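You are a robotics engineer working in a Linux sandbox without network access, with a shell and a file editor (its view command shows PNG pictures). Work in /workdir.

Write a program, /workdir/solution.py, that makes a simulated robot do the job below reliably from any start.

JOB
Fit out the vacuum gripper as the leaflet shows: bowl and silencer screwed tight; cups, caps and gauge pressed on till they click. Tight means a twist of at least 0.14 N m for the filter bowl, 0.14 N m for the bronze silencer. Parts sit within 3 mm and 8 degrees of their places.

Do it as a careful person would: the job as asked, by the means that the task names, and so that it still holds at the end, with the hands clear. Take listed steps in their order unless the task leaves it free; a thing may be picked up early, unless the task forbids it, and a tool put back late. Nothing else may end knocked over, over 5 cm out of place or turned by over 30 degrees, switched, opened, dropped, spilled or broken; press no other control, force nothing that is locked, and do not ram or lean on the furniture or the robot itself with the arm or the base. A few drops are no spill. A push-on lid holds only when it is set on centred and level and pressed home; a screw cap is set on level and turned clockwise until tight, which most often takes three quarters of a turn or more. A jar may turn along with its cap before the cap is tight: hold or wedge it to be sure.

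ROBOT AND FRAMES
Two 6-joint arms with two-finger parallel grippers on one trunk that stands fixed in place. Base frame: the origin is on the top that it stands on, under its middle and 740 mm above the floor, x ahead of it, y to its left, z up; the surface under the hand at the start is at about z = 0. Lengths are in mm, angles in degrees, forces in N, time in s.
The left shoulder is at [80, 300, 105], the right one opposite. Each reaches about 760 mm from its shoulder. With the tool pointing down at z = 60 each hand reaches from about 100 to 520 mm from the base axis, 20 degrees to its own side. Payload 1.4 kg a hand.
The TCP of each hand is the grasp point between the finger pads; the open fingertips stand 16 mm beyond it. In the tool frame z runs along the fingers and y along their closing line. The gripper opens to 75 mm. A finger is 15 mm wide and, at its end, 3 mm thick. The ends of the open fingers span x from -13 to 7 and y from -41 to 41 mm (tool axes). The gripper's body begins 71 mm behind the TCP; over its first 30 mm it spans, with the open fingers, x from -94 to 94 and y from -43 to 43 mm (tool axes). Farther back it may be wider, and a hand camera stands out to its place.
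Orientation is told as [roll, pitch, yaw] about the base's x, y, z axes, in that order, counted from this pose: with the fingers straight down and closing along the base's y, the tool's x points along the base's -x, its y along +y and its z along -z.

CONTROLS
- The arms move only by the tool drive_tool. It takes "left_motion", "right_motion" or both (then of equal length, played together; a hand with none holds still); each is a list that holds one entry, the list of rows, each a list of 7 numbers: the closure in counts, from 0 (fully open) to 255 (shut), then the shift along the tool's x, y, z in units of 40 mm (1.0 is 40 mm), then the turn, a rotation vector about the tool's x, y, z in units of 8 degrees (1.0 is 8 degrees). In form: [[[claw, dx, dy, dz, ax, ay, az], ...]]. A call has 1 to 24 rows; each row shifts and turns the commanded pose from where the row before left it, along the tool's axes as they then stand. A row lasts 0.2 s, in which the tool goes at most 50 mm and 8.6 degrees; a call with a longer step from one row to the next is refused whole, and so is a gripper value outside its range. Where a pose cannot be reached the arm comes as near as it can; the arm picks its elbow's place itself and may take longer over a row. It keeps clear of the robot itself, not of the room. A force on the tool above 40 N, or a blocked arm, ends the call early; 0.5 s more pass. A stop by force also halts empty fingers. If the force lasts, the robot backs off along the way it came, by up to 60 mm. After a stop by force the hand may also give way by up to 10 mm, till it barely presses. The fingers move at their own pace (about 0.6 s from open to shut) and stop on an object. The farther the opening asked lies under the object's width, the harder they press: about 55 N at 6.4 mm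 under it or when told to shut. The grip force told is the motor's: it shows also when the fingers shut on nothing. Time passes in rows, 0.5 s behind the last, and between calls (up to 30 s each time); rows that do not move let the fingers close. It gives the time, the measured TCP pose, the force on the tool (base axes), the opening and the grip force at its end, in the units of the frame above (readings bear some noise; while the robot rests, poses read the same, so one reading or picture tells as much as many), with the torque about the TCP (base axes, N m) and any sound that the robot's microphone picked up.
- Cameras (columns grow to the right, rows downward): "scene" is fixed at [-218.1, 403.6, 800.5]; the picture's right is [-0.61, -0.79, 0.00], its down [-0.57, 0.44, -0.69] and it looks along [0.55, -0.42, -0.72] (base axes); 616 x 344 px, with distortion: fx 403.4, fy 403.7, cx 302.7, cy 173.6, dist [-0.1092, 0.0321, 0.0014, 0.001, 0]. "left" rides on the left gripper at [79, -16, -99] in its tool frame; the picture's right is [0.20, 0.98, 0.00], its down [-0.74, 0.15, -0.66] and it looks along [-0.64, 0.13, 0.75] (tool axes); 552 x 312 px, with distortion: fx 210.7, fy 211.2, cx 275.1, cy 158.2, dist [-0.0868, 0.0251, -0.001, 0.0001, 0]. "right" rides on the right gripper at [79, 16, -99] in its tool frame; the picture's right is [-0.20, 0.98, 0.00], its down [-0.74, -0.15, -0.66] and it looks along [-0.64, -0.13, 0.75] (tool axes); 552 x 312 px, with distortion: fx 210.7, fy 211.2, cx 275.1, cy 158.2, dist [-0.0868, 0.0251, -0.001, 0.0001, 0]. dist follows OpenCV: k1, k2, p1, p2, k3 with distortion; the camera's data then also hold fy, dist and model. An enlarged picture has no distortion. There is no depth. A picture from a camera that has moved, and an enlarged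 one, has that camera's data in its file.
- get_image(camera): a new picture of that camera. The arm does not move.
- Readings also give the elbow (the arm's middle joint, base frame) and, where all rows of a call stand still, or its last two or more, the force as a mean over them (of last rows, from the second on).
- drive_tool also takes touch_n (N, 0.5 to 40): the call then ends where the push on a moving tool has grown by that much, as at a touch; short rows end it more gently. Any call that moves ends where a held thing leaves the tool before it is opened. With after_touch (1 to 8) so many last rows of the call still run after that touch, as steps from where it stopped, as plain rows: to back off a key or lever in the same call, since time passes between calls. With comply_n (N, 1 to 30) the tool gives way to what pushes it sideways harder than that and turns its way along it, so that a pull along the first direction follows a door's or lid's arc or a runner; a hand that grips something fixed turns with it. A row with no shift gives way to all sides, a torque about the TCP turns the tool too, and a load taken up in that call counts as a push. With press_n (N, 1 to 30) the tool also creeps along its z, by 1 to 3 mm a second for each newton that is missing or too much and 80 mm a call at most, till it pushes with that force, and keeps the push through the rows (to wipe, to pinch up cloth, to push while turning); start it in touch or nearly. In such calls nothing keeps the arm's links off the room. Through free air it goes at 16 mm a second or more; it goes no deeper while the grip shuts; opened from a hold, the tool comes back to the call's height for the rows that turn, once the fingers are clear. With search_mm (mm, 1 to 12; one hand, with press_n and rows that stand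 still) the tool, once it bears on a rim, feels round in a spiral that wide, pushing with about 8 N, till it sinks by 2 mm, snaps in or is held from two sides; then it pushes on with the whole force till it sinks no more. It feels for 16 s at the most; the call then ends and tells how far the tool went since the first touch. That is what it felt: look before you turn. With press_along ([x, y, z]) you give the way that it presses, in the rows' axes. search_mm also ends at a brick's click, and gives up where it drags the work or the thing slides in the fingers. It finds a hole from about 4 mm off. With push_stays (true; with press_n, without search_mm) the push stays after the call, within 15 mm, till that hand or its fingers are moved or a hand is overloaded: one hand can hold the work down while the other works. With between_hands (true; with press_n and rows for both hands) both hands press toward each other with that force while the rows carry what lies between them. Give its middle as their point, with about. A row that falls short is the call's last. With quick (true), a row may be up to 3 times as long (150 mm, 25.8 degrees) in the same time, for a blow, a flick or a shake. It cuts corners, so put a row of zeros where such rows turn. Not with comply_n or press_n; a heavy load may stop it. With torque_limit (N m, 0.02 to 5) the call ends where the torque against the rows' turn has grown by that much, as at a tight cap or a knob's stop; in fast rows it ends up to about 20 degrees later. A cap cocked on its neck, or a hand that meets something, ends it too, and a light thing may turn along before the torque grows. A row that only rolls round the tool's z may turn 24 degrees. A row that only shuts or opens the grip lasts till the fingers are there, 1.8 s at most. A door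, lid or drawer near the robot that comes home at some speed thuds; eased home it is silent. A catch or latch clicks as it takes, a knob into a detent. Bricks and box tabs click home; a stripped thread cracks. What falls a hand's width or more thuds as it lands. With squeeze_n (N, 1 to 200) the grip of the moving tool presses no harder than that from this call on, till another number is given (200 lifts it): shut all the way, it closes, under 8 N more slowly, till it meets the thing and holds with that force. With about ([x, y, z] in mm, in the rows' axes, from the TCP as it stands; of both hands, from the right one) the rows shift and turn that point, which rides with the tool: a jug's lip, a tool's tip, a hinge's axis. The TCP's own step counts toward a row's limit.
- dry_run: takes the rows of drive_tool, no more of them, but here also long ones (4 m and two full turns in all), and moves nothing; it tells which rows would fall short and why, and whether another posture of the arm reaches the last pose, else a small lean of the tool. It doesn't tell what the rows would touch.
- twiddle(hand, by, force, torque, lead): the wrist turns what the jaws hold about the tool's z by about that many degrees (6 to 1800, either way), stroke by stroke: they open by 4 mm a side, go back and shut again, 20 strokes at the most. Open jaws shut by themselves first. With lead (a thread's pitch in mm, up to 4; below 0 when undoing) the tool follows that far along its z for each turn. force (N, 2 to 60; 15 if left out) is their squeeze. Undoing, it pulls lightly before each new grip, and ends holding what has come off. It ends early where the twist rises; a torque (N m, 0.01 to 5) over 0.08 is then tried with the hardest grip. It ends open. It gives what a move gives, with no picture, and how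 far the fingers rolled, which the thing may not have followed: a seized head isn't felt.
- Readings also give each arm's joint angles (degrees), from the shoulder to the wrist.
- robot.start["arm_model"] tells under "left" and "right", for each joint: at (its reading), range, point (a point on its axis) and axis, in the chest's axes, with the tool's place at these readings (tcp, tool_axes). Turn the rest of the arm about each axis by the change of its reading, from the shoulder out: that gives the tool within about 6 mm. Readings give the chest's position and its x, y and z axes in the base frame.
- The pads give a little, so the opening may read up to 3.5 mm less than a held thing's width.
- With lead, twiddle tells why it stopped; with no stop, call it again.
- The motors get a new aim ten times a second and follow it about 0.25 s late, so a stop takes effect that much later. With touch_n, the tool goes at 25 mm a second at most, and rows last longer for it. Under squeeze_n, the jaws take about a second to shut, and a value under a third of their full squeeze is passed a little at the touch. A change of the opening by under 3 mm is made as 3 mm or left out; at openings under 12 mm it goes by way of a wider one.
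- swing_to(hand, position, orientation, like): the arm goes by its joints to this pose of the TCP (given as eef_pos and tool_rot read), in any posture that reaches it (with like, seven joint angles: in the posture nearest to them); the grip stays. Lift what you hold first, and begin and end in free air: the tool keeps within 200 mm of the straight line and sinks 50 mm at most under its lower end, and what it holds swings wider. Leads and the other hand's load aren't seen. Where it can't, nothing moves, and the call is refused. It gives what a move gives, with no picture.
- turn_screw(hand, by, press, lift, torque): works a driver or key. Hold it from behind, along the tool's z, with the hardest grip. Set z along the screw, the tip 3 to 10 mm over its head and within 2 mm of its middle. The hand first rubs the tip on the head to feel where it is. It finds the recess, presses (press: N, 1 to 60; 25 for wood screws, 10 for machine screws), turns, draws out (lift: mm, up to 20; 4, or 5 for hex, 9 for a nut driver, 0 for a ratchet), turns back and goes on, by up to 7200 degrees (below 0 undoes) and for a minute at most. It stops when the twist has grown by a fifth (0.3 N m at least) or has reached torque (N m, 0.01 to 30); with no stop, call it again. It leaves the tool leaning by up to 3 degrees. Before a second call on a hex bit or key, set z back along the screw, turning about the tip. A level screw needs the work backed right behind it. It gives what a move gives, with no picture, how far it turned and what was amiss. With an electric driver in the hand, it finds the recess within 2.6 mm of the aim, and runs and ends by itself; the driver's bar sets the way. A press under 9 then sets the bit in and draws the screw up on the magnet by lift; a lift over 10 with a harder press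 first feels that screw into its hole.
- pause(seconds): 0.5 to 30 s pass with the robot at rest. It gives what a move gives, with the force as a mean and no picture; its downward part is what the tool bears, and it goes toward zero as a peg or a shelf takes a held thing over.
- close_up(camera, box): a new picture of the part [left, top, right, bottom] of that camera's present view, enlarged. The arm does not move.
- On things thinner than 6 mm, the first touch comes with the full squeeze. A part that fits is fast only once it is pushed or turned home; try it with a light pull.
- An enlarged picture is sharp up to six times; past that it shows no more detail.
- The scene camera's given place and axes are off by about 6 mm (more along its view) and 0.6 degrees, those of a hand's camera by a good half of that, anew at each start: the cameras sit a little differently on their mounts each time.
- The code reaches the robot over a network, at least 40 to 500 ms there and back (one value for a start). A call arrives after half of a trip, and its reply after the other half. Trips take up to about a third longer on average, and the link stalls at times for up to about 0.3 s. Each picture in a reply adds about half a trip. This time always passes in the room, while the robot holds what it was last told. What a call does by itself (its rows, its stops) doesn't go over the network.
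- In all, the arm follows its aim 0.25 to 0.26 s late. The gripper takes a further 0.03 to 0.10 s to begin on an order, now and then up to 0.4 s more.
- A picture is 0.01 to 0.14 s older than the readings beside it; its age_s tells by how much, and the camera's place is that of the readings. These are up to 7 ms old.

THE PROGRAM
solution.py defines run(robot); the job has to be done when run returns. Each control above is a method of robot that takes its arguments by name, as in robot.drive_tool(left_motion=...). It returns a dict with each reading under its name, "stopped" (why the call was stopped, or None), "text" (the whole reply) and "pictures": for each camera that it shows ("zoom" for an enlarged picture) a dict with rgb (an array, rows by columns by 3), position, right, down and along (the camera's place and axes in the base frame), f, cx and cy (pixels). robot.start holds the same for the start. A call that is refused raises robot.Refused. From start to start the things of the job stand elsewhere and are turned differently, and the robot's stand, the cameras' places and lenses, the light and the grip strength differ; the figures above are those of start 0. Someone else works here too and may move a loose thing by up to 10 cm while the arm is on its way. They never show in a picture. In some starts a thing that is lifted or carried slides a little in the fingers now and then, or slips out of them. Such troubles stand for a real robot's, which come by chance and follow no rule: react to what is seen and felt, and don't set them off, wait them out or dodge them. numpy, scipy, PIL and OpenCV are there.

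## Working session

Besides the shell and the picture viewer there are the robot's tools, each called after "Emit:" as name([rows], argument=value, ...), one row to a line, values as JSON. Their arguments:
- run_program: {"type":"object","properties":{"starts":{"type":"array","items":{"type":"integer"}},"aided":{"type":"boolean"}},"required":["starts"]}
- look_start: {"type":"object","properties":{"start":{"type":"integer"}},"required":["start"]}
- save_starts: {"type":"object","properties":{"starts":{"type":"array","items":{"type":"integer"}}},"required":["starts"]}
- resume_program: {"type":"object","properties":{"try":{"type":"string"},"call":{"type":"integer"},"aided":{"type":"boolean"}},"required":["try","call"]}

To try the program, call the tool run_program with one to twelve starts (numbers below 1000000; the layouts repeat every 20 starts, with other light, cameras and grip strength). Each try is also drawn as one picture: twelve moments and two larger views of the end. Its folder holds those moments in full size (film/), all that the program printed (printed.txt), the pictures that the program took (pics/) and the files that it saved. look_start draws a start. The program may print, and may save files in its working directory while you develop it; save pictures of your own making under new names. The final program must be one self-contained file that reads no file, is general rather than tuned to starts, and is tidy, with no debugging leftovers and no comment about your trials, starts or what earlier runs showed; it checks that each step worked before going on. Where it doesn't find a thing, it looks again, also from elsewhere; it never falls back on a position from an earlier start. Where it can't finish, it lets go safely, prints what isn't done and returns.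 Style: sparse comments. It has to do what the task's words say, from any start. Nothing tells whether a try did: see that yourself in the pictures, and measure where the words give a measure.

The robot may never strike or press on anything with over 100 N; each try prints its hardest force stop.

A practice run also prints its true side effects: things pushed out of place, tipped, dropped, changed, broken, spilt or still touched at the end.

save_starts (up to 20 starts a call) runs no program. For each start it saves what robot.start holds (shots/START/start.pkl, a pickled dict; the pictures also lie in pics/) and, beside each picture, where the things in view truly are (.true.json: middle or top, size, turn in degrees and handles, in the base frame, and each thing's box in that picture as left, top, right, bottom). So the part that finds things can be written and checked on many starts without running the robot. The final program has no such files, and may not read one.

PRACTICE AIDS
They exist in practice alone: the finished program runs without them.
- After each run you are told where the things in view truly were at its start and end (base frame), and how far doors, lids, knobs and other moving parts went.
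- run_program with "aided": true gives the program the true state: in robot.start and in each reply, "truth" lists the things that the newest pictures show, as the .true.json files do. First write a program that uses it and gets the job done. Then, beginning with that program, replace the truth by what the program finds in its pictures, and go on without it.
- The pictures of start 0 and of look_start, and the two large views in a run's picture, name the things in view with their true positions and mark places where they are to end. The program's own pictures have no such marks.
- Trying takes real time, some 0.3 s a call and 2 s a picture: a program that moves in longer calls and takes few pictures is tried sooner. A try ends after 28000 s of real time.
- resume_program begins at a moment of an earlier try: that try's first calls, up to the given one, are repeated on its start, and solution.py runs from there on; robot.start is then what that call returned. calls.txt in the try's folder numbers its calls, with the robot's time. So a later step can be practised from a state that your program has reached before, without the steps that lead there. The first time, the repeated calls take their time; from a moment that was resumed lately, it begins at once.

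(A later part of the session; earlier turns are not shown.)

```bash
cd /workdir && cat src/e_job.py
```

```text
# ---------------------------------------------------------------- the work

PARKED = np.array([-45, -5, 88, 72, 90, 0.])
LEANS = (0, 7, 14, 21, 28)
HARD = 60
TWIST = .38
ROBOT = [(shape, pose((60, y, 0))) for y in (-300, 300) for shape in (post(42, 0, 200, 1), Box((-36, -100, 0), (36, 100, 3)))]
ROBOT += [(post(45, 0, 600, 1), pose())]
TABLE = np.array([(x, y, 10.) for x in range(40, 680, 25) for y in range(-625, 626, 25)])
VANTAGES = np.array([(heading, shoulder, 90 - shoulder, 80, *wrist) for heading in range(-50, 101, 15)
                     for shoulder in (-20, 0, 20) for wrist in ((50, 105), (130, -105))], float)


def turned(T, hold):
    """Tool poses that put a thing held at `hold` at T, turned about its axis in steps of ten degrees."""
    return np.array([T @ pose(R=spin(Z * turn)) @ inv(hold) for turn in range(0, 360, 10)])


class Stuck(Trouble):
    """Trouble that calls for a new grasp."""


class Part:
    def __init__(self, kind, T):
        self.kind, self.T = kind, T

    @property
    def centre(self):
        return move(self.T, self.kind.shape.centre)

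    @property
    def standing(self):
        return self.T[2, 2] > .98

    @property
    def hover(self):
        """How far over its grasp the fingertips are well clear of it."""
        return 18 + (self.kind.grip if self.standing else np.ptp(move(self.T, self.kind.points)[:, 2]) - 4)


class Fingers:
    centre, bound = Z * 0, 0

    def __init__(self, width):
        self.width = width

    def edges(self, eye):
        return finger_outline(self.width)


class Bench:
    def __init__(self, robot):
        self.robot = robot
        self.calibration = Calibration()
        self.arms = [Arm(robot, side, self.calibration) for side in ('left', 'right')]
        self.loose, self.fitted = [], []
        self.leaflet = self.stand = None
        self.last_seen = TABLE.mean(0)

    def assembly(self):
        return MANIFOLD + [(part.kind.shape, part.T) for part in self.fitted]

    def obstacles(self, but=None):
        W = self.calibration.manifold()
        things = [(LEAFLET, self.leaflet), (STAND, self.stand)] + [(shape, W @ T) for shape, T in self.assembly() + FEET]
        things += [(part.kind.shape, part.T) for part in self.loose if part is not but]
        return ROBOT + [thing for thing in things if thing[1] is not None]

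    def hand(self, arm):
        if arm.held is None:
            return hand_points(arm.opening)
        return np.vstack([hand_points(arm.width), move(arm.hold, arm.held.kind.points)])

    def travel(self, arm, goal):
        path = arm.route(goal, self.hand(arm), self.obstacles())
        if path is not None and not arm.follow(path):
            raise Trouble('stopped on the way')
        return path is not None

    def park(self, arm):
        return abs(arm.q - PARKED).max() < 8 or self.travel(arm, PARKED)

    def go(self, arm, posture):
        return all(self.park(other) for other in self.arms if other is not arm) and self.travel(arm, posture)

    def reach(self, arm, tool):
        if not self.go(arm, arm.postures(tool)[0][0]):
            raise Trouble('no free way')

    # ------------------------------------------------------------ seeing with a hand camera

    def sight_fingers(self, arm):
        view = arm.look(2, Z * 2.)
        view.masked[:] = 0
        fit = Fit(view, [(Fingers(arm.width), pose())], inv(arm.mount()), freedoms(3.5, .25, arm.mount()[:3, 3])).solve()
        if fit.share > .6:
            N = freedoms(.4, .1)
            self.calibration.update(lambda x: twist_of(arm.mount(x) @ fit.M), N @ N.T + 4 * fit.spread())

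    def sight_manifold(self, arm, view):
        """Fits the manifold in the arm's view and learns from it; None if it doesn't show."""
        known = self.calibration
        M = inv(view.T) @ known.manifold()
        covers = [(part.kind.shape, inv(known.manifold()) @ part.T) for part in self.loose]
        if arm.held:
            covers.append((arm.held.kind.shape, inv(known.manifold()) @ arm.tool() @ arm.hold))

        def misfit(x, M):
            return twist_of(inv(M) @ inv(arm.tool(x) @ arm.mount(x)) @ known.manifold(x))

        H, N = known.slopes(lambda x: misfit(x, M), known.x)[1], freedoms(1.5, .3, inv(M)[:3, 3])
        fit = Fit(view, self.assembly(), M, np.linalg.cholesky(H @ known.cov @ H.T + N @ N.T), covers).solve(2)
        self.note('manifold', view, fit)
        if fit.share < .5 or fit.count < 150:
            return None
        N = freedoms(.5, .12, inv(fit.M)[:3, 3])
        known.update(lambda x: misfit(x, fit.M), N @ N.T + 9 * fit.spread())
        view.T = arm.tool() @ arm.mount()
        return fit

    def sight_loose(self, view, part, spread):
        shape, lying = part.kind.shape, abs(part.T[2, 2]) < .9
        covers = [(s, inv(part.T) @ T) for s, T in self.obstacles(part)]
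        free = freedoms([spread, spread, 2.5], [.5, .5, (2 + spread / 2) * lying], shape.centre, part.T[:3, :3].T)
        fit = Fit(view, [(shape, pose())], inv(view.T) @ part.T, free, covers).solve()
        self.note('loose', view, fit)
        if fit.share < .5 or fit.count < 40:
            return False
        seen = view.T @ fit.M
        R = spin(Z * spin_of(seen[:3, :3] @ part.T[:3, :3].T)) @ part.T[:3, :3]
        part.T = pose(move(seen, shape.centre) - R @ shape.centre, R)
        return True

    def sight_placed(self, arm, kind, place):
        """The pose on the manifold of a part that sits on this place, or None."""
        self.sight_manifold(arm, arm.look(1.5))
        T = pose((*place, kind.seat + 1))
        M = inv(arm.tool() @ arm.mount()) @ self.calibration.manifold() @ T
        view = arm.look(2.5, move(arm.mount() @ M, kind.shape.centre))
        covers = [(shape, inv(T) @ other) for shape, other in self.assembly()]
        fit = Fit(view, [(kind.shape, pose())], M, freedoms([.8, .8, 3.5], [1, 1, 0]), covers).solve()
        self.note('placed', view, fit)
        return T @ inv(M) @ fit.M if fit.share > .5 else None

    def sight_held(self, arm):
        shape = arm.held.kind.shape
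        view = arm.look(np.clip(110 / shape.bound / 1.6, 2.4, 4.5), move(arm.hold, shape.centre))
        free = freedoms([1.5, .8, 2], [1, 3, 0], move(inv(arm.hold), Z * 8.), arm.hold[:3, :3].T)
        closing = arm.hold[1, :3]
        squashed = pose(R=np.eye(3) - np.outer(closing, closing) * max(0, 1 - (arm.width + 3.4) / arm.held.kind.width))
        fit = Fit(view, [(shape, squashed)], inv(arm.mount()) @ arm.hold, free).solve()
        self.note('held', view, fit)
        if fit.share < .45:
            return False
        arm.hold = arm.mount() @ fit.M
        return True

    def learn_arm(self, arm):
        """Looks at the manifold from close by with the wrist at three angles."""
        side = np.sign(arm.chain.base[1])
        middle = move(self.calibration.manifold(), Y * 50 * side)
        back = unit((arm.chain.base - middle) * [1, 1, 0])
        for roll in (0, -60 * side, 50 * side):
            axes = [tool_axes(0, -lean, arm.heading(middle) + roll) for lean in (10, 20, 30)]
            tools = [pose(middle + back * off + R @ unit(arm.mount()[:3, 3]) * 110, R) for off in range(0, 200, 35) for R in axes]
            for q, margin in zip(*arm.postures(np.array(tools))):
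                if margin > 3 and self.go(arm, q):
                    self.sight_manifold(arm, arm.look(1.4))
                    break

    # ------------------------------------------------------------ surveying

    def overlook(self, wanted, most=14):
        """Yields views from above, each from where a hand sees most of the table points still wanted."""
        wanted, things, stations = wanted.astype(float), self.obstacles(), []
        for arm in self.arms:
            view = View(self.robot.start['pictures'][arm.side])
            arm.mask_hand(view, 12)
            view.masked = cv2.dilate(view.masked, np.ones((25, 25)), borderValue=1, borderType=cv2.BORDER_CONSTANT)
            tools = arm.true_tools(VANTAGES)
            for q, tool, room in zip(VANTAGES, tools, clearance(tools, hand_points(12), things)):
                view.T = tool @ arm.mount()
                seen = view.shows(view.project(TABLE)) & (unit(view.T[:3, 3] - TABLE)[:, 2] > .75)
                if room > 40 and wanted @ seen > 0:
                    seen[seen] = ~hidden(TABLE[seen], view.T[:3, 3], [thing for thing in things if thing[0].bound > 50])
                    stations.append((arm, q, seen))
        for _ in range(most):
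            gains = [wanted @ seen / (1 + abs(q - arm.q).sum() / 900) for arm, q, seen in stations]
            arm, q, seen = stations.pop(int(np.argmax(gains)))
            wanted[seen] *= .1
            arm.opening = 12
            if self.go(arm, q):
                yield arm, arm.look(1)

    def find_manifold(self):
        known, views = self.calibration, []
        for arm, view in self.overlook((abs(TABLE[:, 0] - 350) < 110) & (abs(TABLE[:, 1]) < 300), 8):
            views = views[-2:] + [view]
            place, score = locate_manifold(views)
            print('manifold', place, score)
            if score > .45:
                x, cov, T = known.x, known.cov, view.T
                tries = []
                for turn in (0, -180):
                    known.x, known.cov, view.T = np.r_[place + [0, 0, turn], x[3:]], cov, T
                    fit = self.sight_manifold(arm, view)
                    tries.append((fit.score if fit else 0, known.x, known.cov))
                score, known.x, known.cov = max(tries, key=lambda t: t[0])
                if score:
                    return
        raise Trouble('the manifold is not in sight')

    def find_leaflet(self):
        views = []
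        for arm, view in self.overlook((abs(TABLE[:, 0] - 560) < 70) & (abs(TABLE[:, 1]) < 420), 5):
            self.sight_manifold(arm, view)
            self.mask_known(view)
            views.append(view)
            T, score = locate_leaflet(views)
            print('leaflet', twist_of(T @ inv(LEAFLET_LEAN)), score)
            self.leaflet = T if score > .4 else None
            if score > .72:
                return

    def mask_known(self, view, but=None):
        for shape, T in self.obstacles(but):
            if shape is STAND and GAUGE in self.missing():
                continue
            Q = move(inv(view.T) @ T, hull_points(shape))
            if Q[:, 2].max() > 30:
                Q[:, 2] = np.maximum(Q[:, 2], 30)
                view.masked |= view.hull(view.pixel(Q), 3 * view.f / Q[:, 2].mean() + 1)

    def missing(self):
        present = [part.kind for part in self.loose + self.fitted + [arm.held for arm in self.arms if arm.held]]
        return [kind for kind in KINDS if present.count(kind) < len(kind.places)] + [None] * (self.stand is None)

    def survey(self, wanted):
        """Looks closely at whatever on the table is not yet known, till nothing is missing."""
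        for arm, view in self.overlook(wanted):
            self.sight_manifold(arm, view)
            odd = ~tint_maps(view)['table']
            self.mask_known(view)
            self.note('wide', view, None)
            for u, area in blobs(view, odd & (view.masked == 0), 90):
                spot = view.ground(u, 15)
                if area > 12000 or not view.shows(u[None])[0] or norm(TABLE - spot, axis=1).min() > 25:
                    continue
                if unit(view.T[:3, 3] - spot)[2] < .7 or min(shape.distance(move(inv(T), spot)) for shape, T in ROBOT) < 18:
                    continue
                near = arm.look(4, move(inv(arm.tool()), spot))
                self.mask_known(near)
                found = recognise(near, self.missing())
                self.note('near', near, found)
                for score, kind, T, *_ in found:
                    if score > 1.15 and kind in self.missing():
                        if kind:
                            self.loose.append(Part(kind, T))
                        else:
                            self.stand = T
                self.mask_known(view)
                if not self.missing():
                    return

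    # ------------------------------------------------------------ planning

    def rate(self, arm, tools, rise, points, things):
        """A cost for each tool pose, low where it and the pose above it are roomy and well in reach."""
        cost = np.full(len(tools), 1e4)
        for height in (0, rise):
            i = np.flatnonzero(cost < HARD if height else (tools[:, 2, 2] < -.45) & (abs(tools[:, 2, 1]) < .2))
            if len(i):
                raised = pose(Z * height) @ tools[i]
                q, margin = arm.postures(raised)
                room = np.full(len(i), -1.)
                room[margin > 1] = clearance(raised[margin > 1], points, things)
                here = 40 / np.maximum(room - 1.5, .01) + 30 / np.maximum(margin - 1, .01) + abs(q[:, 5]) / 100
                cost[i] = np.maximum(here, cost[i] if height else 0)
        return cost

    def grasps(self, arm, part, tools, things):
        cost = self.rate(arm, tools, part.hover, hand_points(part.kind.opening), things) + 40 * abs(tools[:, 2, 1])
        for i in np.flatnonzero(cost < HARD):
            eye = (tools[i] @ arm.mount())[:3, 3]
            cost[i] += 6 * hidden(move(part.T, part.kind.points[::3]), eye, things).mean()
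        return cost

    def mountings(self, arm, part, place, hold):
        kind = part.kind
        tools = turned(self.calibration.manifold() @ pose((*place, kind.seat)), hold)
        cost = self.rate(arm, tools, kind.clear - kind.seat + 10, hand_points(kind.width + 10), self.obstacles(part))
        lean = angle(hold[:3, 2], -Z)
        if kind.lead:
            strokes = np.cumprod([np.roll(cost < HARD, k) for k in range(24)], 0).sum(0)
            return cost + 60 / np.maximum(strokes - 2, .1) + (lean / 4.5) ** 2, tools
        return cost + min((lean / 9) ** 2, lean / 2), tools

    def spots(self, part, arms, count):
        """Free places on the table within reach of these arms, the best first."""
        grid = np.array([(x, y, 0.) for x in range(120, 480, 20) for y in range(-520, 521, 20)])
        things = self.obstacles(part)
        room = np.min([shape.distance(move(inv(T), grid + Z * z)) for shape, T in things for z in (8, 30)], 0)
        reach = np.max([abs(norm(grid - arm.chain.base, axis=1) - 320) for arm in arms], 0)
        merit = np.minimum(room, 90) - np.maximum(reach - 60, 0) / 2 - norm(grid - part.centre, axis=1) / 40
        chosen = []
        for i in np.argsort(-merit):
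            if room[i] > part.kind.shape.bound + 8 and all(norm(grid[i] - other) > 45 for other in chosen):
                chosen.append(grid[i])
            if len(chosen) == count:
                break
        return chosen

    def stops(self, part, place, arm):
        """Poses in which this arm may leave the part on the table, with the cost of going on from there."""
        kind, things = part.kind, self.obstacles(part)
        mounts = {(other, lean): self.mountings(other, part, place, kind.hold(lean))[0].min() for other in self.arms for lean in LEANS}
        last, lean = min(mounts, key=mounts.get)
        hand, yaws = hand_points(kind.opening), [pose(R=spin(Z * yaw)) for yaw in range(0, 360, 15)]
        poses, costs = [], []
        for spot in self.spots(part, (arm, last), 4) + self.spots(part, (arm,), 0 if part.standing and arm is last else 3):
            again = 10 + self.rate(last, turned(pose(spot), kind.hold(lean)), kind.grip + 18, hand, things).min()
            for tilt in kind.stands:
                poses += [shifted(yaw @ kind.resting(tilt), spot) for yaw in yaws]
                costs += [mounts[last, lean] + min(again, 35 if not part.standing else 1e4) + abs(tilt) / 2] * len(yaws)
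            if not part.standing:
                lying = np.array([shifted(yaw @ kind.resting(90), spot) for yaw in yaws])
                again = np.min([self.rate(other, lying @ pose(R=spin(Z * flip)) @ inv(kind.hold(lean_up)), kind.width + 14, hand, things)
                                for other in (self.arms if kind.stands else [last]) for flip in (0, 180) for lean_up in (-48, 58)], 0)
                for tilt in (90, 108):
                    for flip in (0, 180):
                        poses += [shifted(yaw @ kind.resting(tilt) @ pose(R=spin(Z * flip)), spot) for yaw in yaws]
                        costs += list(mounts[last, lean] + 45 + np.minimum(again, 40) + (tilt - 90) / 3)
        return np.array(poses).reshape(-1, 4, 4), np.array(costs)

    def onward(self, arm, part, place, hold, stops, direct=True):
        """The cheapest next move with the part in this hold: its cost and a pose on the table, or None to mount it."""
        ways = [(self.mountings(arm, part, place, hold)[0].min() if direct else 1e4, None)]
        if ways[0][0] > 24:
            if arm not in stops:
                stops[arm] = self.stops(part, place, arm)
            poses, costs = stops[arm]
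            if len(poses):
                costs = costs + self.rate(arm, poses @ inv(hold), 25, hand_points(part.kind.width + 12), self.obstacles(part))
                ways.append((costs.min(), poses[costs.argmin()]))
        return min(ways, key=lambda way: way[0])

    def plan(self, part, place):
        """The cheapest grasp by which the part gets to its place: cost, arm and tool pose."""
        things, picks, stops = self.obstacles(part), [], {}
        for arm in self.arms:
            for lean in LEANS if part.standing else range(-180, 180, 6):
                tools = turned(part.T, part.kind.hold(lean))
                cost = self.grasps(arm, part, tools, things) + (angle(tools[np.argmin(tools[:, 2, 2]), :3, 2], -Z) / 18) ** 2
                if cost.min() < HARD:
                    picks.append((cost.min(), arm, lean, tools[cost.argmin()]))
        best = 1e4, None, None
        for cost, arm, lean, tool in sorted(picks, key=lambda pick: pick[0]):
            if cost + 3 < best[0]:
                cost += self.onward(arm, part, place, part.kind.hold(lean), stops)[0]
                best = min(best, (cost, arm, tool), key=lambda way: way[0])
        return best

    # ------------------------------------------------------------ handling

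    def lose(self, part, why):
        self.loose = [other for other in self.loose if other is not part]
        self.last_seen = part.centre
        if part.kind is GAUGE:
            self.stand = None
        raise Trouble(why)

    def pick(self, arm, part, tool):
        kind, hold = part.kind, inv(tool) @ part.T
        arm.opening = kind.opening
        self.reach(arm, shifted(tool, Z * part.hover))
        view = arm.look(1.7, move(inv(arm.tool()), part.centre))
        self.sight_manifold(arm, view)
        if not self.sight_loose(view, part, 7):
            self.lose(part, 'it is no longer where it was')
        for other in self.loose:
            if other is not part and norm(other.centre - part.centre) < 90 and view.shows(view.project(other.centre[None]))[0]:
                self.sight_loose(view, other, 6)
        if self.rate(arm, np.array([part.T @ inv(hold)]), part.hover, hand_points(kind.opening), self.obstacles(part))[0] > 2 * HARD:
            raise Trouble('no room for that grasp')
        arm.settle(shifted(part.T @ inv(hold), Z * (part.hover - 8)), 3, 10, 1)
        if not arm.line(part.T @ inv(hold), 6):
            self.lose(part, 'the fingers met something')
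        if not self.sight_loose(arm.look(3, move(inv(arm.tool()), part.centre)), part, 2):
            self.lose(part, 'it is not between the fingers')
        arm.settle(part.T @ inv(hold), 1.5, 2, 3)
        arm.spread(0, squeeze_n=kind.squeeze)
        arm.held, arm.hold = part, inv(arm.tool()) @ part.T
        arm.hold[1, 3] -= move(arm.hold, kind.shape.centre)[1]
        self.loose.remove(part)
        arm.rise(30 + 18 * (part.centre[2] > DECK), 8)
        self.check_hold(arm)

    def check_hold(self, arm):
        if not arm.holding():
            raise Trouble('it is not in the fingers')
        before = arm.hold
        self.sight_held(arm)
        print('   held', arm.width, twist_of(inv(before) @ arm.hold))

    def let_go(self, arm, rise):
        arm.unload()
        arm.spread(arm.held.kind.width + 12, squeeze_n=200)
        arm.held = None
        arm.rise(rise, 8)

    def set_down(self, arm, T):
        part = arm.held
        self.reach(arm, shifted(T @ inv(arm.hold), Z * 18))
        self.check_hold(arm)
        arm.line(shifted(T @ inv(arm.hold), Z * 8), 6)
        arm.free_lag = arm.lag()
        for _ in range(8):
            if arm.pressed() > 6 or not arm.line(shifted(T @ inv(arm.hold), Z * ((arm.tool() @ arm.hold - T)[2, 3] - 4)), 4):
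                break
        tilt = angle(T[:3, 2], Z)
        yaw = np.degrees(np.arctan2(T[1, 2], T[0, 2]))
        rest = pose(R=spin(Z * yaw)) @ part.kind.resting(min(part.kind.rests, key=lambda rest: abs(rest - tilt)))
        part.T = shifted(rest, move(arm.tool() @ arm.hold, part.kind.shape.centre) * [1, 1, 0])
        self.loose.append(part)
        self.let_go(arm, part.hover)

    def site(self, arm, place):
        """The place as this arm sees it now, and whether the picture showed the manifold."""
        view = arm.look(1.5)
        fit = self.sight_manifold(arm, view)
        return (view.T @ fit.M if fit else self.calibration.manifold()) @ pose((*place, 0)), fit is not None

    def aim(self, arm, place, height):
        """Brings the held part's foot over the place."""
        for _ in range(4):
            site, seen = self.site(arm, place)
            error = arm.foot(site) - Z * height
            if seen and norm(error[:2]) < 2.5 and -2.5 < error[2] < 5:
                break
            arm.steer(site, -.9 * error)
        for _ in range(6):
            error = arm.foot(site) - Z * height
            if norm(error[:2]) < .7 and -2 < error[2] < 3:
                break
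            arm.steer(site, -.7 * error)
        arm.free_lag = arm.lag()
        return site

    def enter(self, arm, place):
        """Gets the held part's foot onto or into its place."""
        kind = arm.held.kind
        cost, tools = self.mountings(arm, arm.held, place, arm.hold)
        self.reach(arm, shifted(tools[cost.argmin()], Z * (kind.clear - kind.seat + 12)))
        arm.snapped = False
        for attempt in range(8):
            self.check_hold(arm)
            aside = (attempt > 1) * 1.1 * np.array([np.cos(attempt * 2.4), np.sin(attempt * 2.4)])
            for height in sorted({kind.clear, kind.entry}, reverse=True):
                site = self.aim(arm, place + aside, height + 3.5)
            if arm.lower(site, kind.entry - (2 if kind.lead else 3.5), 28 if kind is CUP else 9):
                return site
            print('   blocked', arm.foot(site))
            arm.unload(kind.clear + 4 - arm.foot(site)[2])
        raise Stuck('it does not go on')

    def press(self, arm, site):
        if not arm.snapped:
            arm.spread(0, squeeze_n=50)
        if not arm.lower(site, -99, 70):
            state(arm, site, 'no click')
            raise Stuck('it does not click')

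    def stroke(self, arm, site, way):
        """How far the tool can turn about the site's axis, either way."""
        turns = way * np.arange(5, 240, 5)
        tools = np.array([site @ pose(R=spin(Z * turn)) @ inv(site) @ arm.tool() for turn in turns])
        free = self.rate(arm, tools, 2, hand_points(arm.held.kind.width + 12), self.obstacles()) < HARD / 3
        return way * 5 * np.cumprod(free).sum()

    def regrip(self, arm, place, site):
        """Opens, turns the hand back and takes the part again."""
        kind, height = arm.held.kind, arm.foot(site)[2]
        arm.unload()
        arm.spread(kind.width + 14, squeeze_n=200)
        arm.turn(site, self.stroke(arm, site, 1))
        held, arm.held = arm.held, None
        site = self.site(arm, place)[0]
        arm.held = held
        for _ in range(3):
            error = arm.foot(site) - Z * np.clip(height, 1, 6)
            if norm(error[:2]) > 1 or abs(error[2]) > 2:
                arm.steer(site, -.8 * error)
        arm.free_lag = arm.lag()
        arm.spread(0, squeeze_n=40)
        return site

    def screw(self, arm, place, site):
        """Turns the part clockwise till it stops, then twists it well past the torque asked for."""
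        arm.lower(site, -99, 7)
        total = 0
        while total < 1800:
            before, turn = arm.tool(), self.stroke(arm, site, -1)
            free = arm.turn(site, turn, torque_limit=.2)
            total -= turn if free else spin_of((inv(site) @ arm.tool() @ inv(before) @ site)[:3, :3])[2]
            state(arm, site, f'stroke {turn} total {total:.0f}')
            if not free and not arm.holding():
                raise Trouble('it is not in the fingers')
            if free or self.stroke(arm, site, -1) > -40:
                site = self.regrip(arm, place, site)
                arm.steer(site, -Z * 4)
            if not free:
                for _ in range(6):
                    arm.turn(site, -6, 2)
                    print('      twist', -arm.torque @ arm.tool()[:3, 2])
                    if -arm.torque @ arm.tool()[:3, 2] > TWIST:
                        return
            total += 20 * (turn > -20)
        raise Stuck('it does not get tight')

    def mount(self, arm, place):
        part, kind = arm.held, arm.held.kind
        site = self.enter(arm, place)
        if kind.push:
            self.press(arm, site)
        elif kind.lead:
            self.screw(arm, place, site)
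        else:
            arm.lower(site, kind.seat + 1, 14)
        state(arm, site, 'home')
        self.let_go(arm, kind.grip + 14)
        T = self.sight_placed(arm, kind, place)
        print('   result', None if T is None else twist_of(T) - (*place, kind.seat, 0, 0, 0))
        if T is None:
            self.lose(Part(kind, site), 'it is not on its place')
        if T[2, 3] > kind.seat + 2.5:
            self.loose.append(Part(kind, self.calibration.manifold() @ pose((*place, T[2, 3]))))
            raise Trouble('it is not home')
        part.T = pose((*place, kind.seat))
        self.fitted.append(part)

    def fetch(self, kind, place):
        if not any(part.kind is kind for part in self.loose):
            self.survey(np.exp(-norm(TABLE - self.last_seen, axis=1) / 120))
        ways = [(self.plan(part, place), part) for part in self.loose if part.kind is kind]
        if not ways:
            raise Trouble('none is in sight')
        (cost, arm, tool), part = min(ways, key=lambda way: way[0][0])
        if arm is None:
            self.lose(part, 'it cannot be grasped')
        print(kind.name, 'plan', round(cost, 1), arm.side, 'tilt', round(angle(tool[:3, 2], -Z)), 'at', part.centre, self.robot.n)
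        self.pick(arm, part, tool)
        return arm

    def recover(self):
        for arm in self.arms:
            arm.wait()
            if arm.held and not arm.holding():
                self.last_seen, arm.held = arm.tool()[:3, 3] * [1, 1, 0], None
                arm.spread(30, squeeze_n=200)
            if arm.tool()[2, 3] < 130:
                arm.unload()
                arm.rise(45, 8)

    def install(self, kind, place):
        direct = True
        for _ in range(12):
            try:
                arm = next((arm for arm in self.arms if arm.held), None) or self.fetch(kind, place)
                cost, stop = self.onward(arm, arm.held, place, arm.hold, {}, direct or not kind.stands)
                if stop is None:
                    return self.mount(arm, place)
                print('   set down', round(cost, 1), stop[:3, 3], round(angle(stop[:3, 2], Z)), self.robot.n)
                self.set_down(arm, stop)
                direct = True
            except (Trouble, self.robot.Refused) as trouble:
                print(f'{kind.name}: {trouble}', self.robot.n)
                direct = not isinstance(trouble, Stuck)
                self.recover()
        raise Trouble(f'gave up on the {kind.name}')

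    def prepare(self):
        for arm in self.arms:
            self.sight_fingers(arm)
        self.find_manifold()
        for arm in self.arms:
            self.learn_arm(arm)
        self.find_leaflet()
        self.survey(np.ones(len(TABLE)))

    def work(self):
        for kind in KINDS:
            for place in kind.places:
                if not any(part.kind is kind and tuple(part.T[:2, 3]) == place for part in self.fitted):
                    self.install(kind, np.array(place))
                    save(self, str(len(self.fitted)))
```

```bash
cd /workdir && cat src/c_vision.py src/c_zfind.py
```

```text
# ---------------------------------------------------------------- pictures and edge fitting

def hidden(P, eye, things):
    """Which points are covered, seen from the eye, by things given as (shape, pose)."""
    ray = unit(eye - P)
    covered = np.zeros(len(P), bool)
    for shape, T in things:
        to = move(T, shape.centre) - P
        t = (to * ray).sum(1)
        i = np.flatnonzero(~covered & (t > -shape.bound) & ((to * to).sum(1) - t * t < shape.bound ** 2))
        if len(i):
            covered[i] = shape.blocks(move(inv(T), P[i]), unit(ray[i] @ inv(T)[:3, :3].T))
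    return covered


def sample(image, u):
    flat = u.reshape(len(u), -1, 2).astype(np.float32)
    values = cv2.remap(image, flat[..., 0], flat[..., 1], cv2.INTER_LINEAR, borderMode=cv2.BORDER_REPLICATE)
    return values.reshape(u.shape[:-1] + image.shape[2:])


class View:
    """A picture; T is the camera's pose, at first as it was read."""
    BORDER = 160

    def __init__(self, picture):
        self.rgb = np.asarray(picture['rgb'], np.float32)
        self.f, self.middle = picture['f'], np.array([picture['cx'], picture['cy']])
        axes = Rot.from_matrix(np.array([picture['right'], picture['down'], picture['along']]).T)
        self.T = pose(picture['position'], axes.as_matrix())
        self.size = np.array(self.rgb.shape[1::-1])
        self.masked = np.zeros(self.rgb.shape[:2], np.uint8)
        self.tone = np.sqrt(self.rgb / 255 + .01)
        self.smooth = cv2.GaussianBlur(self.tone, (0, 0), .7)
        self.grain = np.median(norm(self.smooth[:, 2:] - self.smooth[:, :-2], axis=2)) / 2
        self.edge_maps = None

    def pixel(self, Q):
        return Q[..., :2] / np.maximum(Q[..., 2:], 1) * self.f + self.middle

    def project(self, P):
        return self.pixel(move(inv(self.T), P))

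    def ground(self, u, z):
        ray = np.concatenate([(u - self.middle) / self.f, np.ones(np.shape(u)[:-1] + (1,))], -1) @ self.T[:3, :3].T
        return self.T[:3, 3] + ray * (z - self.T[2, 3]) / np.minimum(ray[..., 2:], -1e-3)

    def shows(self, u):
        x, y = np.clip(u, 0, self.size - 1).astype(int).T
        return ((u > 2) & (u < self.size - 3)).all(1) & (self.masked[y, x] == 0)

    def hull(self, u, grow=0):
        mask = np.zeros_like(self.masked)
        corners = cv2.convexHull(np.round(np.clip(u, -1e4, 1e4)).astype(np.int32))
        cv2.fillConvexPoly(mask, corners, 1)
        if grow:
            cv2.polylines(mask, [corners], True, 1, int(2 * grow))
        return mask

    def trace(self, M, P, D):
        """Pixels, edge normals and camera coordinates of edge points P with directions D under the pose M."""
        Q = move(M, P)
        u = self.pixel(Q)
        t = unit(self.pixel(Q + .05 * D @ M[:3, :3].T) - u)
        return u, np.c_[-t[:, 1], t[:, 0]], Q

    def nearest_edges(self, u, n, reach):
        s = np.arange(-reach - 1.5, reach + 1.6, .5)
        line = u[:, None] + s[:, None] * n[:, None]
        along = n[:, None, ::-1] * [1, -1]
        profile = sum(sample(self.smooth, line + k * along) for k in (-1.5, 0, 1.5)) / 3
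        slope = norm(profile[:, 3:] - profile[:, :-3], axis=2) / 1.5
        a, b, c = slope[:, :-2], slope[:, 1:-1], slope[:, 2:]
        offset = (s[2:-3] + .25) + .25 * (a - c) / np.minimum(a - 2 * b + c, -1e-9)
        peak = (b >= a) & (b > c) & (b > max(.007, 1.7 * self.grain))
        strength = np.where(peak, np.minimum(b / .06, 1), 0)
        best = (np.sqrt(strength) * np.exp(-2 * np.minimum(abs(offset) / reach, 5) ** 2)).argmax(1)
        i = np.arange(len(u))
        return np.where(peak[i, best], offset[i, best], 0), strength[i, best]

    def best_shifts(self, u, n, reach):
        """The shifts that lay the most edge points on edges of their direction, with their scores."""
        if self.edge_maps is None:
            soft = cv2.GaussianBlur(self.tone, (0, 0), 1.)
            gx, gy = cv2.Sobel(soft, cv2.CV_32F, 1, 0) / 8, cv2.Sobel(soft, cv2.CV_32F, 0, 1) / 8
            a, b = (gx * gx - gy * gy).sum(2), 2 * (gx * gy).sum(2)
            power, way = np.hypot(a, b), np.arctan2(b, a) / 2
            maps = [power / (power + .018 ** 2) * np.cos(way - k * np.pi / 8) ** 8 for k in range(8)]
            maps = [cv2.GaussianBlur(cv2.dilate(m, np.ones((2, 2))), (0, 0), 1.2) - .08 for m in maps]
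            self.edge_maps = [np.pad(m * (self.masked == 0), self.BORDER) for m in maps]
        reach = int(min(reach, self.BORDER / 2 - 1))
        ways = np.round(np.arctan2(n[:, 1], n[:, 0]) * 8 / np.pi).astype(int) % 8
        near = ((u > -reach) & (u < self.size + reach)).all(1)
        total = np.zeros((2 * reach + 1,) * 2, np.float32)
        for (x, y), k in zip(np.round(u[near] + .5).astype(int) + self.BORDER - reach, ways[near]):
            total += self.edge_maps[k][y:y + 2 * reach + 1, x:x + 2 * reach + 1]
        peaks = np.argwhere(total == cv2.dilate(total, np.ones((5, 5))))
        return [(total[y, x], np.array([x, y]) - reach) for y, x in peaks[np.argsort(-total[tuple(peaks.T)])[:4]]]


class Fit:
    """Fits a rigid set of things to the edges in a view.

    M takes the set's frame to the camera's. Each column of `freedom` is a twist in the
    set's frame (mm, degrees) of the size by which M may be wrong.
    """

    def __init__(self, view, things, M, freedom, covers=()):
        self.view, self.things, self.covers = view, things, list(covers)
        self.start, self.freedom = M, freedom
        self.x = np.zeros(freedom.shape[1])
        self.share = self.count = self.score = 0

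    @property
    def M(self):
        return self.start @ twist(self.freedom @ self.x)

    def spread(self):
        return self.freedom @ inv(self.information) @ self.freedom.T

    def outline(self):
        eye = inv(self.M)[:3, 3]
        edges = []
        for shape, T in self.things:
            P, D = shape.edges(move(inv(T), eye))
            edges.append((move(T, P), D @ T[:3, :3].T))
        P, D = join(edges)
        Q = move(self.M, P)
        keep = (Q[:, 2] > 20) & (abs(self.view.pixel(Q) - self.view.size / 2) < self.view.size / 2 + 80).all(1)
        keep[keep] = ~hidden(P[keep], eye, list(self.things) + self.covers)
        return P[keep], D[keep]

    def flow(self, P):
        """How the points' pixels change with x."""
        u = self.view.pixel(move(self.M, P))
        steps = [self.start @ twist(self.freedom @ (self.x + e)) for e in np.eye(len(self.x)) * 1e-3]
        return np.stack([self.view.pixel(move(M, P)) - u for M in steps], -1) * 1e3

    def guesses(self, spread=3., step=2.2):
        """Tries the ways in which the outline may deform, each with all shifts; the best come first."""
        P, D = self.outline()
        thin = slice(None, None, 1 + len(P) // 350)
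        P, D = P[thin], D[thin]
        if len(P) < 12:
            return []
        flow = self.flow(P)
        shift = flow.mean(0)
        to_x = shift.T @ inv(shift @ shift.T + np.eye(2))
        still = np.eye(len(self.x)) - to_x @ shift
        _, sizes, modes = np.linalg.svd(((flow - shift) @ still).reshape(-1, len(self.x)), full_matrices=False)
        tries = np.zeros((1, len(self.x)))
        for size, mode in zip(sizes[:3] / np.sqrt(len(P)), modes @ still.T):
            n = min(int(.75 * spread * size / step), 3)
            tries = (tries[:, None] + np.arange(-n, n + 1)[:, None] * mode * .75 * spread / (n + .5)).reshape(-1, len(self.x))
        reach = spread * norm(shift, 2) + 2
        found = []
        for x in self.x + tries:
            u, n, _ = self.view.trace(self.start @ twist(self.freedom @ x), P, D)
            found += [(score, x + to_x @ d) for score, d in self.view.best_shifts(u, n, reach)]
        distinct = []
        for _, x in sorted(found, key=lambda f: -f[0])[:60]:
            if all(np.sqrt(((flow @ (x - other)) ** 2).sum(1).mean()) > 3 for other in distinct):
                distinct.append(x)
        return distinct

    def solve(self, tries=5):
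        """The best of the fits that grow from the first guesses."""
        fits = [self]
        for x in self.guesses()[:tries]:
            fits.append(Fit(self.view, self.things, self.start, self.freedom, self.covers))
            fits[-1].x = x
            fits[-1].refine()
        return max(fits, key=lambda fit: fit.score - fit.x @ fit.x / 4 if fit.count else -1e9)

    def refine(self, reaches=(6, 4, 3, 3, 2, 2)):
        for k, reach in enumerate(reaches):
            if k in (0, 2):
                outline = self.outline()
            u, n, _ = self.view.trace(self.M, *outline)
            seen = self.view.shows(u)
            if seen.sum() < 12:
                self.share = self.count = self.score = 0
                return self
            gap, strength = self.view.nearest_edges(u[seen], n[seen], reach)
            J = (self.flow(outline[0][seen]) * n[seen, :, None]).sum(1)
            dx = np.zeros_like(self.x)
            for _ in range(6):
                w = strength / (1 + (4 * (gap - J @ dx) / reach) ** 2)
                self.information = J.T @ (J * w[:, None]) + np.eye(len(dx))
                dx = np.linalg.solve(self.information, J.T @ (w * gap) - self.x)
            self.x = self.x + dx
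        hit = (strength > 0) & (abs(gap - J @ dx) < .8)
        self.count, self.share, self.score = hit.sum(), hit.mean(), np.sqrt(strength)[hit].sum()
        return self


def freedoms(shift, turn, about=(0, 0, 0), axes=np.eye(3)):
    """Twists along and around the given axes through a point; zero sizes are left out."""
    columns = [np.r_[s * a, 0, 0, 0] for s, a in zip(np.broadcast_to(shift, 3), axes.T) if s]
    columns += [np.r_[np.cross(about, np.radians(t * a)), t * a] for t, a in zip(np.broadcast_to(turn, 3), axes.T) if t]
    return np.array(columns).T


# ---------------------------------------------------------------- finding things by colour

def tint_maps(view):
    """Masks of the pixels by their colour relative to the table's."""
    log = np.log(cv2.GaussianBlur(view.rgb, (0, 0), .8) + 8)
    colour = np.dstack([log[..., :2] - log[..., 2:], log.mean(2)])
    free = colour[view.masked == 0][::7]
    table = np.median(free[np.argsort(free[:, 0] + free[:, 1])[:len(free) // 3]], 0)
    like = free[norm((free - table)[:, :2], axis=1) < .1]
    red, green, light = np.moveaxis(colour - [*np.median(like[:, :2], 0), np.percentile(like[:, 2], 65)], 2, 0)
    maps = {'table': (np.hypot(red, green) < .12) & (light > -1.05), 'red': red > 2.4 * np.maximum(green, .08) + .25,
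            'green': (green > .25) & (green > red + .15), 'warm': (red > .62) & (green > .3) & (red < 2.4 * green + .25)}
    plain = ~np.any(list(maps.values()), 0)
    maps.update(plain=plain, dark=plain & (light < -.3), light=plain & (light > -.8), white=plain & (light > -.05),
                glass=plain & (abs(light + .25) < .6))
    return maps


def locate(views, inside, outside, low, high, yaws):
    """Where a light thing stands, by points that lie on it and on the table around it; with a score up to 1."""
    points = np.vstack([inside, outside])
    sign = np.r_[np.ones(len(inside)), -np.ones(len(outside))]
    maps = [tint_maps(view) for view in views]
    maps = [np.pad((m['light'] * 1. - m['table']) * (view.masked == 0), 1) for m, view in zip(maps, views)]
    for step in (16, 4):
        xy = np.mgrid[low[0]:high[0] + 1:step, low[1]:high[1] + 1:step].reshape(2, -1).T
        scores = []
        for yaw in yaws:
            P = np.pad(xy, ((0, 0), (0, 1)))[:, None] + points @ spin(Z * yaw).T
            votes = 0
            for view, m in zip(views, maps):
                u = np.clip(view.project(P) + 1.5, 0, view.size + 1).astype(int)
                votes = votes + m[u[..., 1], u[..., 0]]
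            scores.append((np.clip(votes, -1, 1) * sign).mean(1))
        k, i = np.unravel_index(np.argmax(scores), np.shape(scores))
        best, low, high, yaws = (*xy[i], yaws[k]), xy[i] - 20, xy[i] + 20, yaws[k] + np.arange(-6, 6.1, 1.5)
    return np.array(best), np.max(scores)


def frame_points(low, high, margins):
    """Points (x, y) on rectangles that lie outside the given one by each of the margins."""
    points = []
    for m in margins:
        (x0, y0), (x1, y1) = np.array(low) - m, np.array(high) + m
        points += [(x, y) for x in (x0, x1) for y in np.linspace(y0, y1, 9)]
        points += [(x, y) for y in (y0, y1) for x in np.linspace(x0, x1, 7)]
    return np.array(points)


def locate_manifold(views):
    inside, outside = (np.insert(frame_points((-55, -147), (55, 147), m), 2, DECK, 1) for m in [(-6, -20), (8, 25)])
    return locate(views, inside, outside, (150, -400), (550, 400), np.arange(0, 180, 10.))


def locate_leaflet(views):
    inside, outside = (frame_points((0, -210), (120, 210), m) for m in [(-4, -12), (5, 16)])
    inside, outside = (move(LEAFLET_LEAN, np.insert(p[p[:, 0] < 100, ::-1], 0, 0, 1)) for p in (inside, outside))
    (x, y, yaw), score = locate(views, inside, outside, (400, -450), (700, 450), np.arange(-40, 41, 8.))
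    return pose((x, y, 0), spin(Z * yaw)) @ LEAFLET_LEAN, score


def hull_points(shape):
    if isinstance(shape, Box):
        return shape.corners
    return np.vstack([circle(shape.radius, z, 4)[0] for z in (shape.outline[:, 1].min(), shape.height)])


def patches(kind, eye):
    """Convex patches of one tint each that make up a part's look, from back to front."""
    o = kind.shape.outline
    pieces = [(a, b) for a, b in zip(o, o[1:]) if abs(b - a).max() > 2]
    pieces.sort(key=lambda piece: -abs((piece[0][1] + piece[1][1]) / 2 - eye[2]))
    return [(np.vstack([circle(r + .01, z, 4)[0] for r, z in (a, b)]),
             next(tint for tint, top in kind.tints.items() if (a[1] + b[1]) / 2 < top)) for a, b in pieces]


def match(view, maps, look, T, key, reach):
    """Slides a thing's look over the tint maps; gives its score, up to 1, and the shift in pixels."""
    pixels = [view.project(move(T, points)) for points, _ in look]
    low, high = np.vstack(pixels).min(0), np.vstack(pixels).max(0)
    rim = int((high - low).min() / 7) + 2
    low, size = np.floor(low).astype(int) - rim, np.ceil(high - low).astype(int) + 2 * rim + 1
    if size.max() > 2 * view.size.max():
        return 0, np.zeros(2)
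    names = sorted({tint for _, tint in look})
    painted = np.zeros(size[::-1], np.uint8)
    for u, (_, tint) in zip(pixels, look):
        cv2.fillConvexPoly(painted, cv2.convexHull(np.round(u - low).astype(np.int32)), names.index(tint) + 1)
    around = (cv2.dilate(painted, np.ones((2 * rim + 1,) * 2)) > 0) & (painted == 0)

    def votes(tint, where):
        window = cv2.warpAffine(maps[tint], np.c_[np.eye(2), reach - low], tuple(map(int, size + 2 * reach)), flags=cv2.INTER_NEAREST)
        return cv2.matchTemplate(window, where.astype(np.float32), cv2.TM_CCORR)

    score = sum(votes(tint, painted == i + 1) for i, tint in enumerate(names)) - votes('+' + key, around)
    _, best, _, at = cv2.minMaxLoc(score)
    return best / (painted > 0).sum(), np.array(at) - reach


def blobs(view, mask, least, level=0):
    """The middles of the patches in a mask that cover so many square mm, with their areas."""
    _, _, stats, middles = cv2.connectedComponentsWithStats(cv2.morphologyEx(mask.astype(np.uint8), cv2.MORPH_OPEN, np.ones((2, 2))))
    areas = stats[1:, 4] * (move(inv(view.T), view.ground(middles[1:], level + 15))[:, 2] / view.f) ** 2
    return [(u, area) for u, area in zip(middles[1:], areas) if area > least]


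def recognise(view, kinds, level=0):
    """The parts of these kinds, and the stand (as None), that rest on a level surface in view: (score, kind, pose)."""
    tints = tint_maps(view)
    maps = {tint: ((m * 2. - 1) * (view.masked == 0)).astype(np.float32) for tint, m in tints.items()}
    maps['glass'][tints['table']] = 0
    maps.update({'+' + tint: np.maximum(m, 0) for tint, m in maps.items()})
    found = []
    for kind in kinds:
        shape, key = (kind.shape, list(kind.tints)[-1]) if kind else (STAND, 'plain')
        anchor = shape.centre + Z * (list(kind.tints.values())[0] / 2 if kind and len(kind.tints) > 1 else 0)
        poses = [pose(R=spin(Z * yaw)) for yaw in range(0, 180, 10)] if kind is None else [
            pose(Z * 21 * (kind is GAUGE and tilt == 0), spin(Z * yaw)) @ kind.resting(tilt)
            for tilt in kind.rests for yaw in range(0, 360 if tilt % 180 else 1, 15)]
        for u, area in blobs(view, maps[key] > 0, .4 * shape.bound ** 2, level):
            if area > 9 * shape.bound ** 2:
                continue
            tries = []
            for T in poses:
                height = level + move(T, anchor)[2]
                T = shifted(T, view.ground(u, height) - move(T, anchor))
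                look = patches(kind, move(inv(T), view.T[:3, 3])) if kind else [(STAND.corners, 'plain')]
                score, d = match(view, maps, look, T, key, int(.6 * shape.bound * view.f / norm(T[:3, 3] - view.T[:3, 3])))
                tries.append((score, shifted(T, view.ground(u + d, height) - view.ground(u, height))))
            tries.sort(key=lambda t: -t[0])
            for score, T in tries[:4]:
                if score > max(.4, tries[0][0] - .12):
                    free = freedoms([2, 2, 3], [1, 1, 6], shape.centre, T[:3, :3].T)
                    fit = Fit(view, [(shape, pose())], inv(view.T) @ T, free).refine()
                    found.append((score + fit.share + .05 * (T[2, 2] > .99), kind, T, fit, score))
    chosen = []
    for score, kind, T, fit, s0 in sorted(found, key=lambda f: -f[0]):
        if all((k is None) != (kind is None) and GAUGE in (k, kind) or norm((T - other)[:2, 3]) > 30 for _, k, other, *_ in chosen):
            chosen.append((score, kind, T, fit, s0))
    return chosen
```

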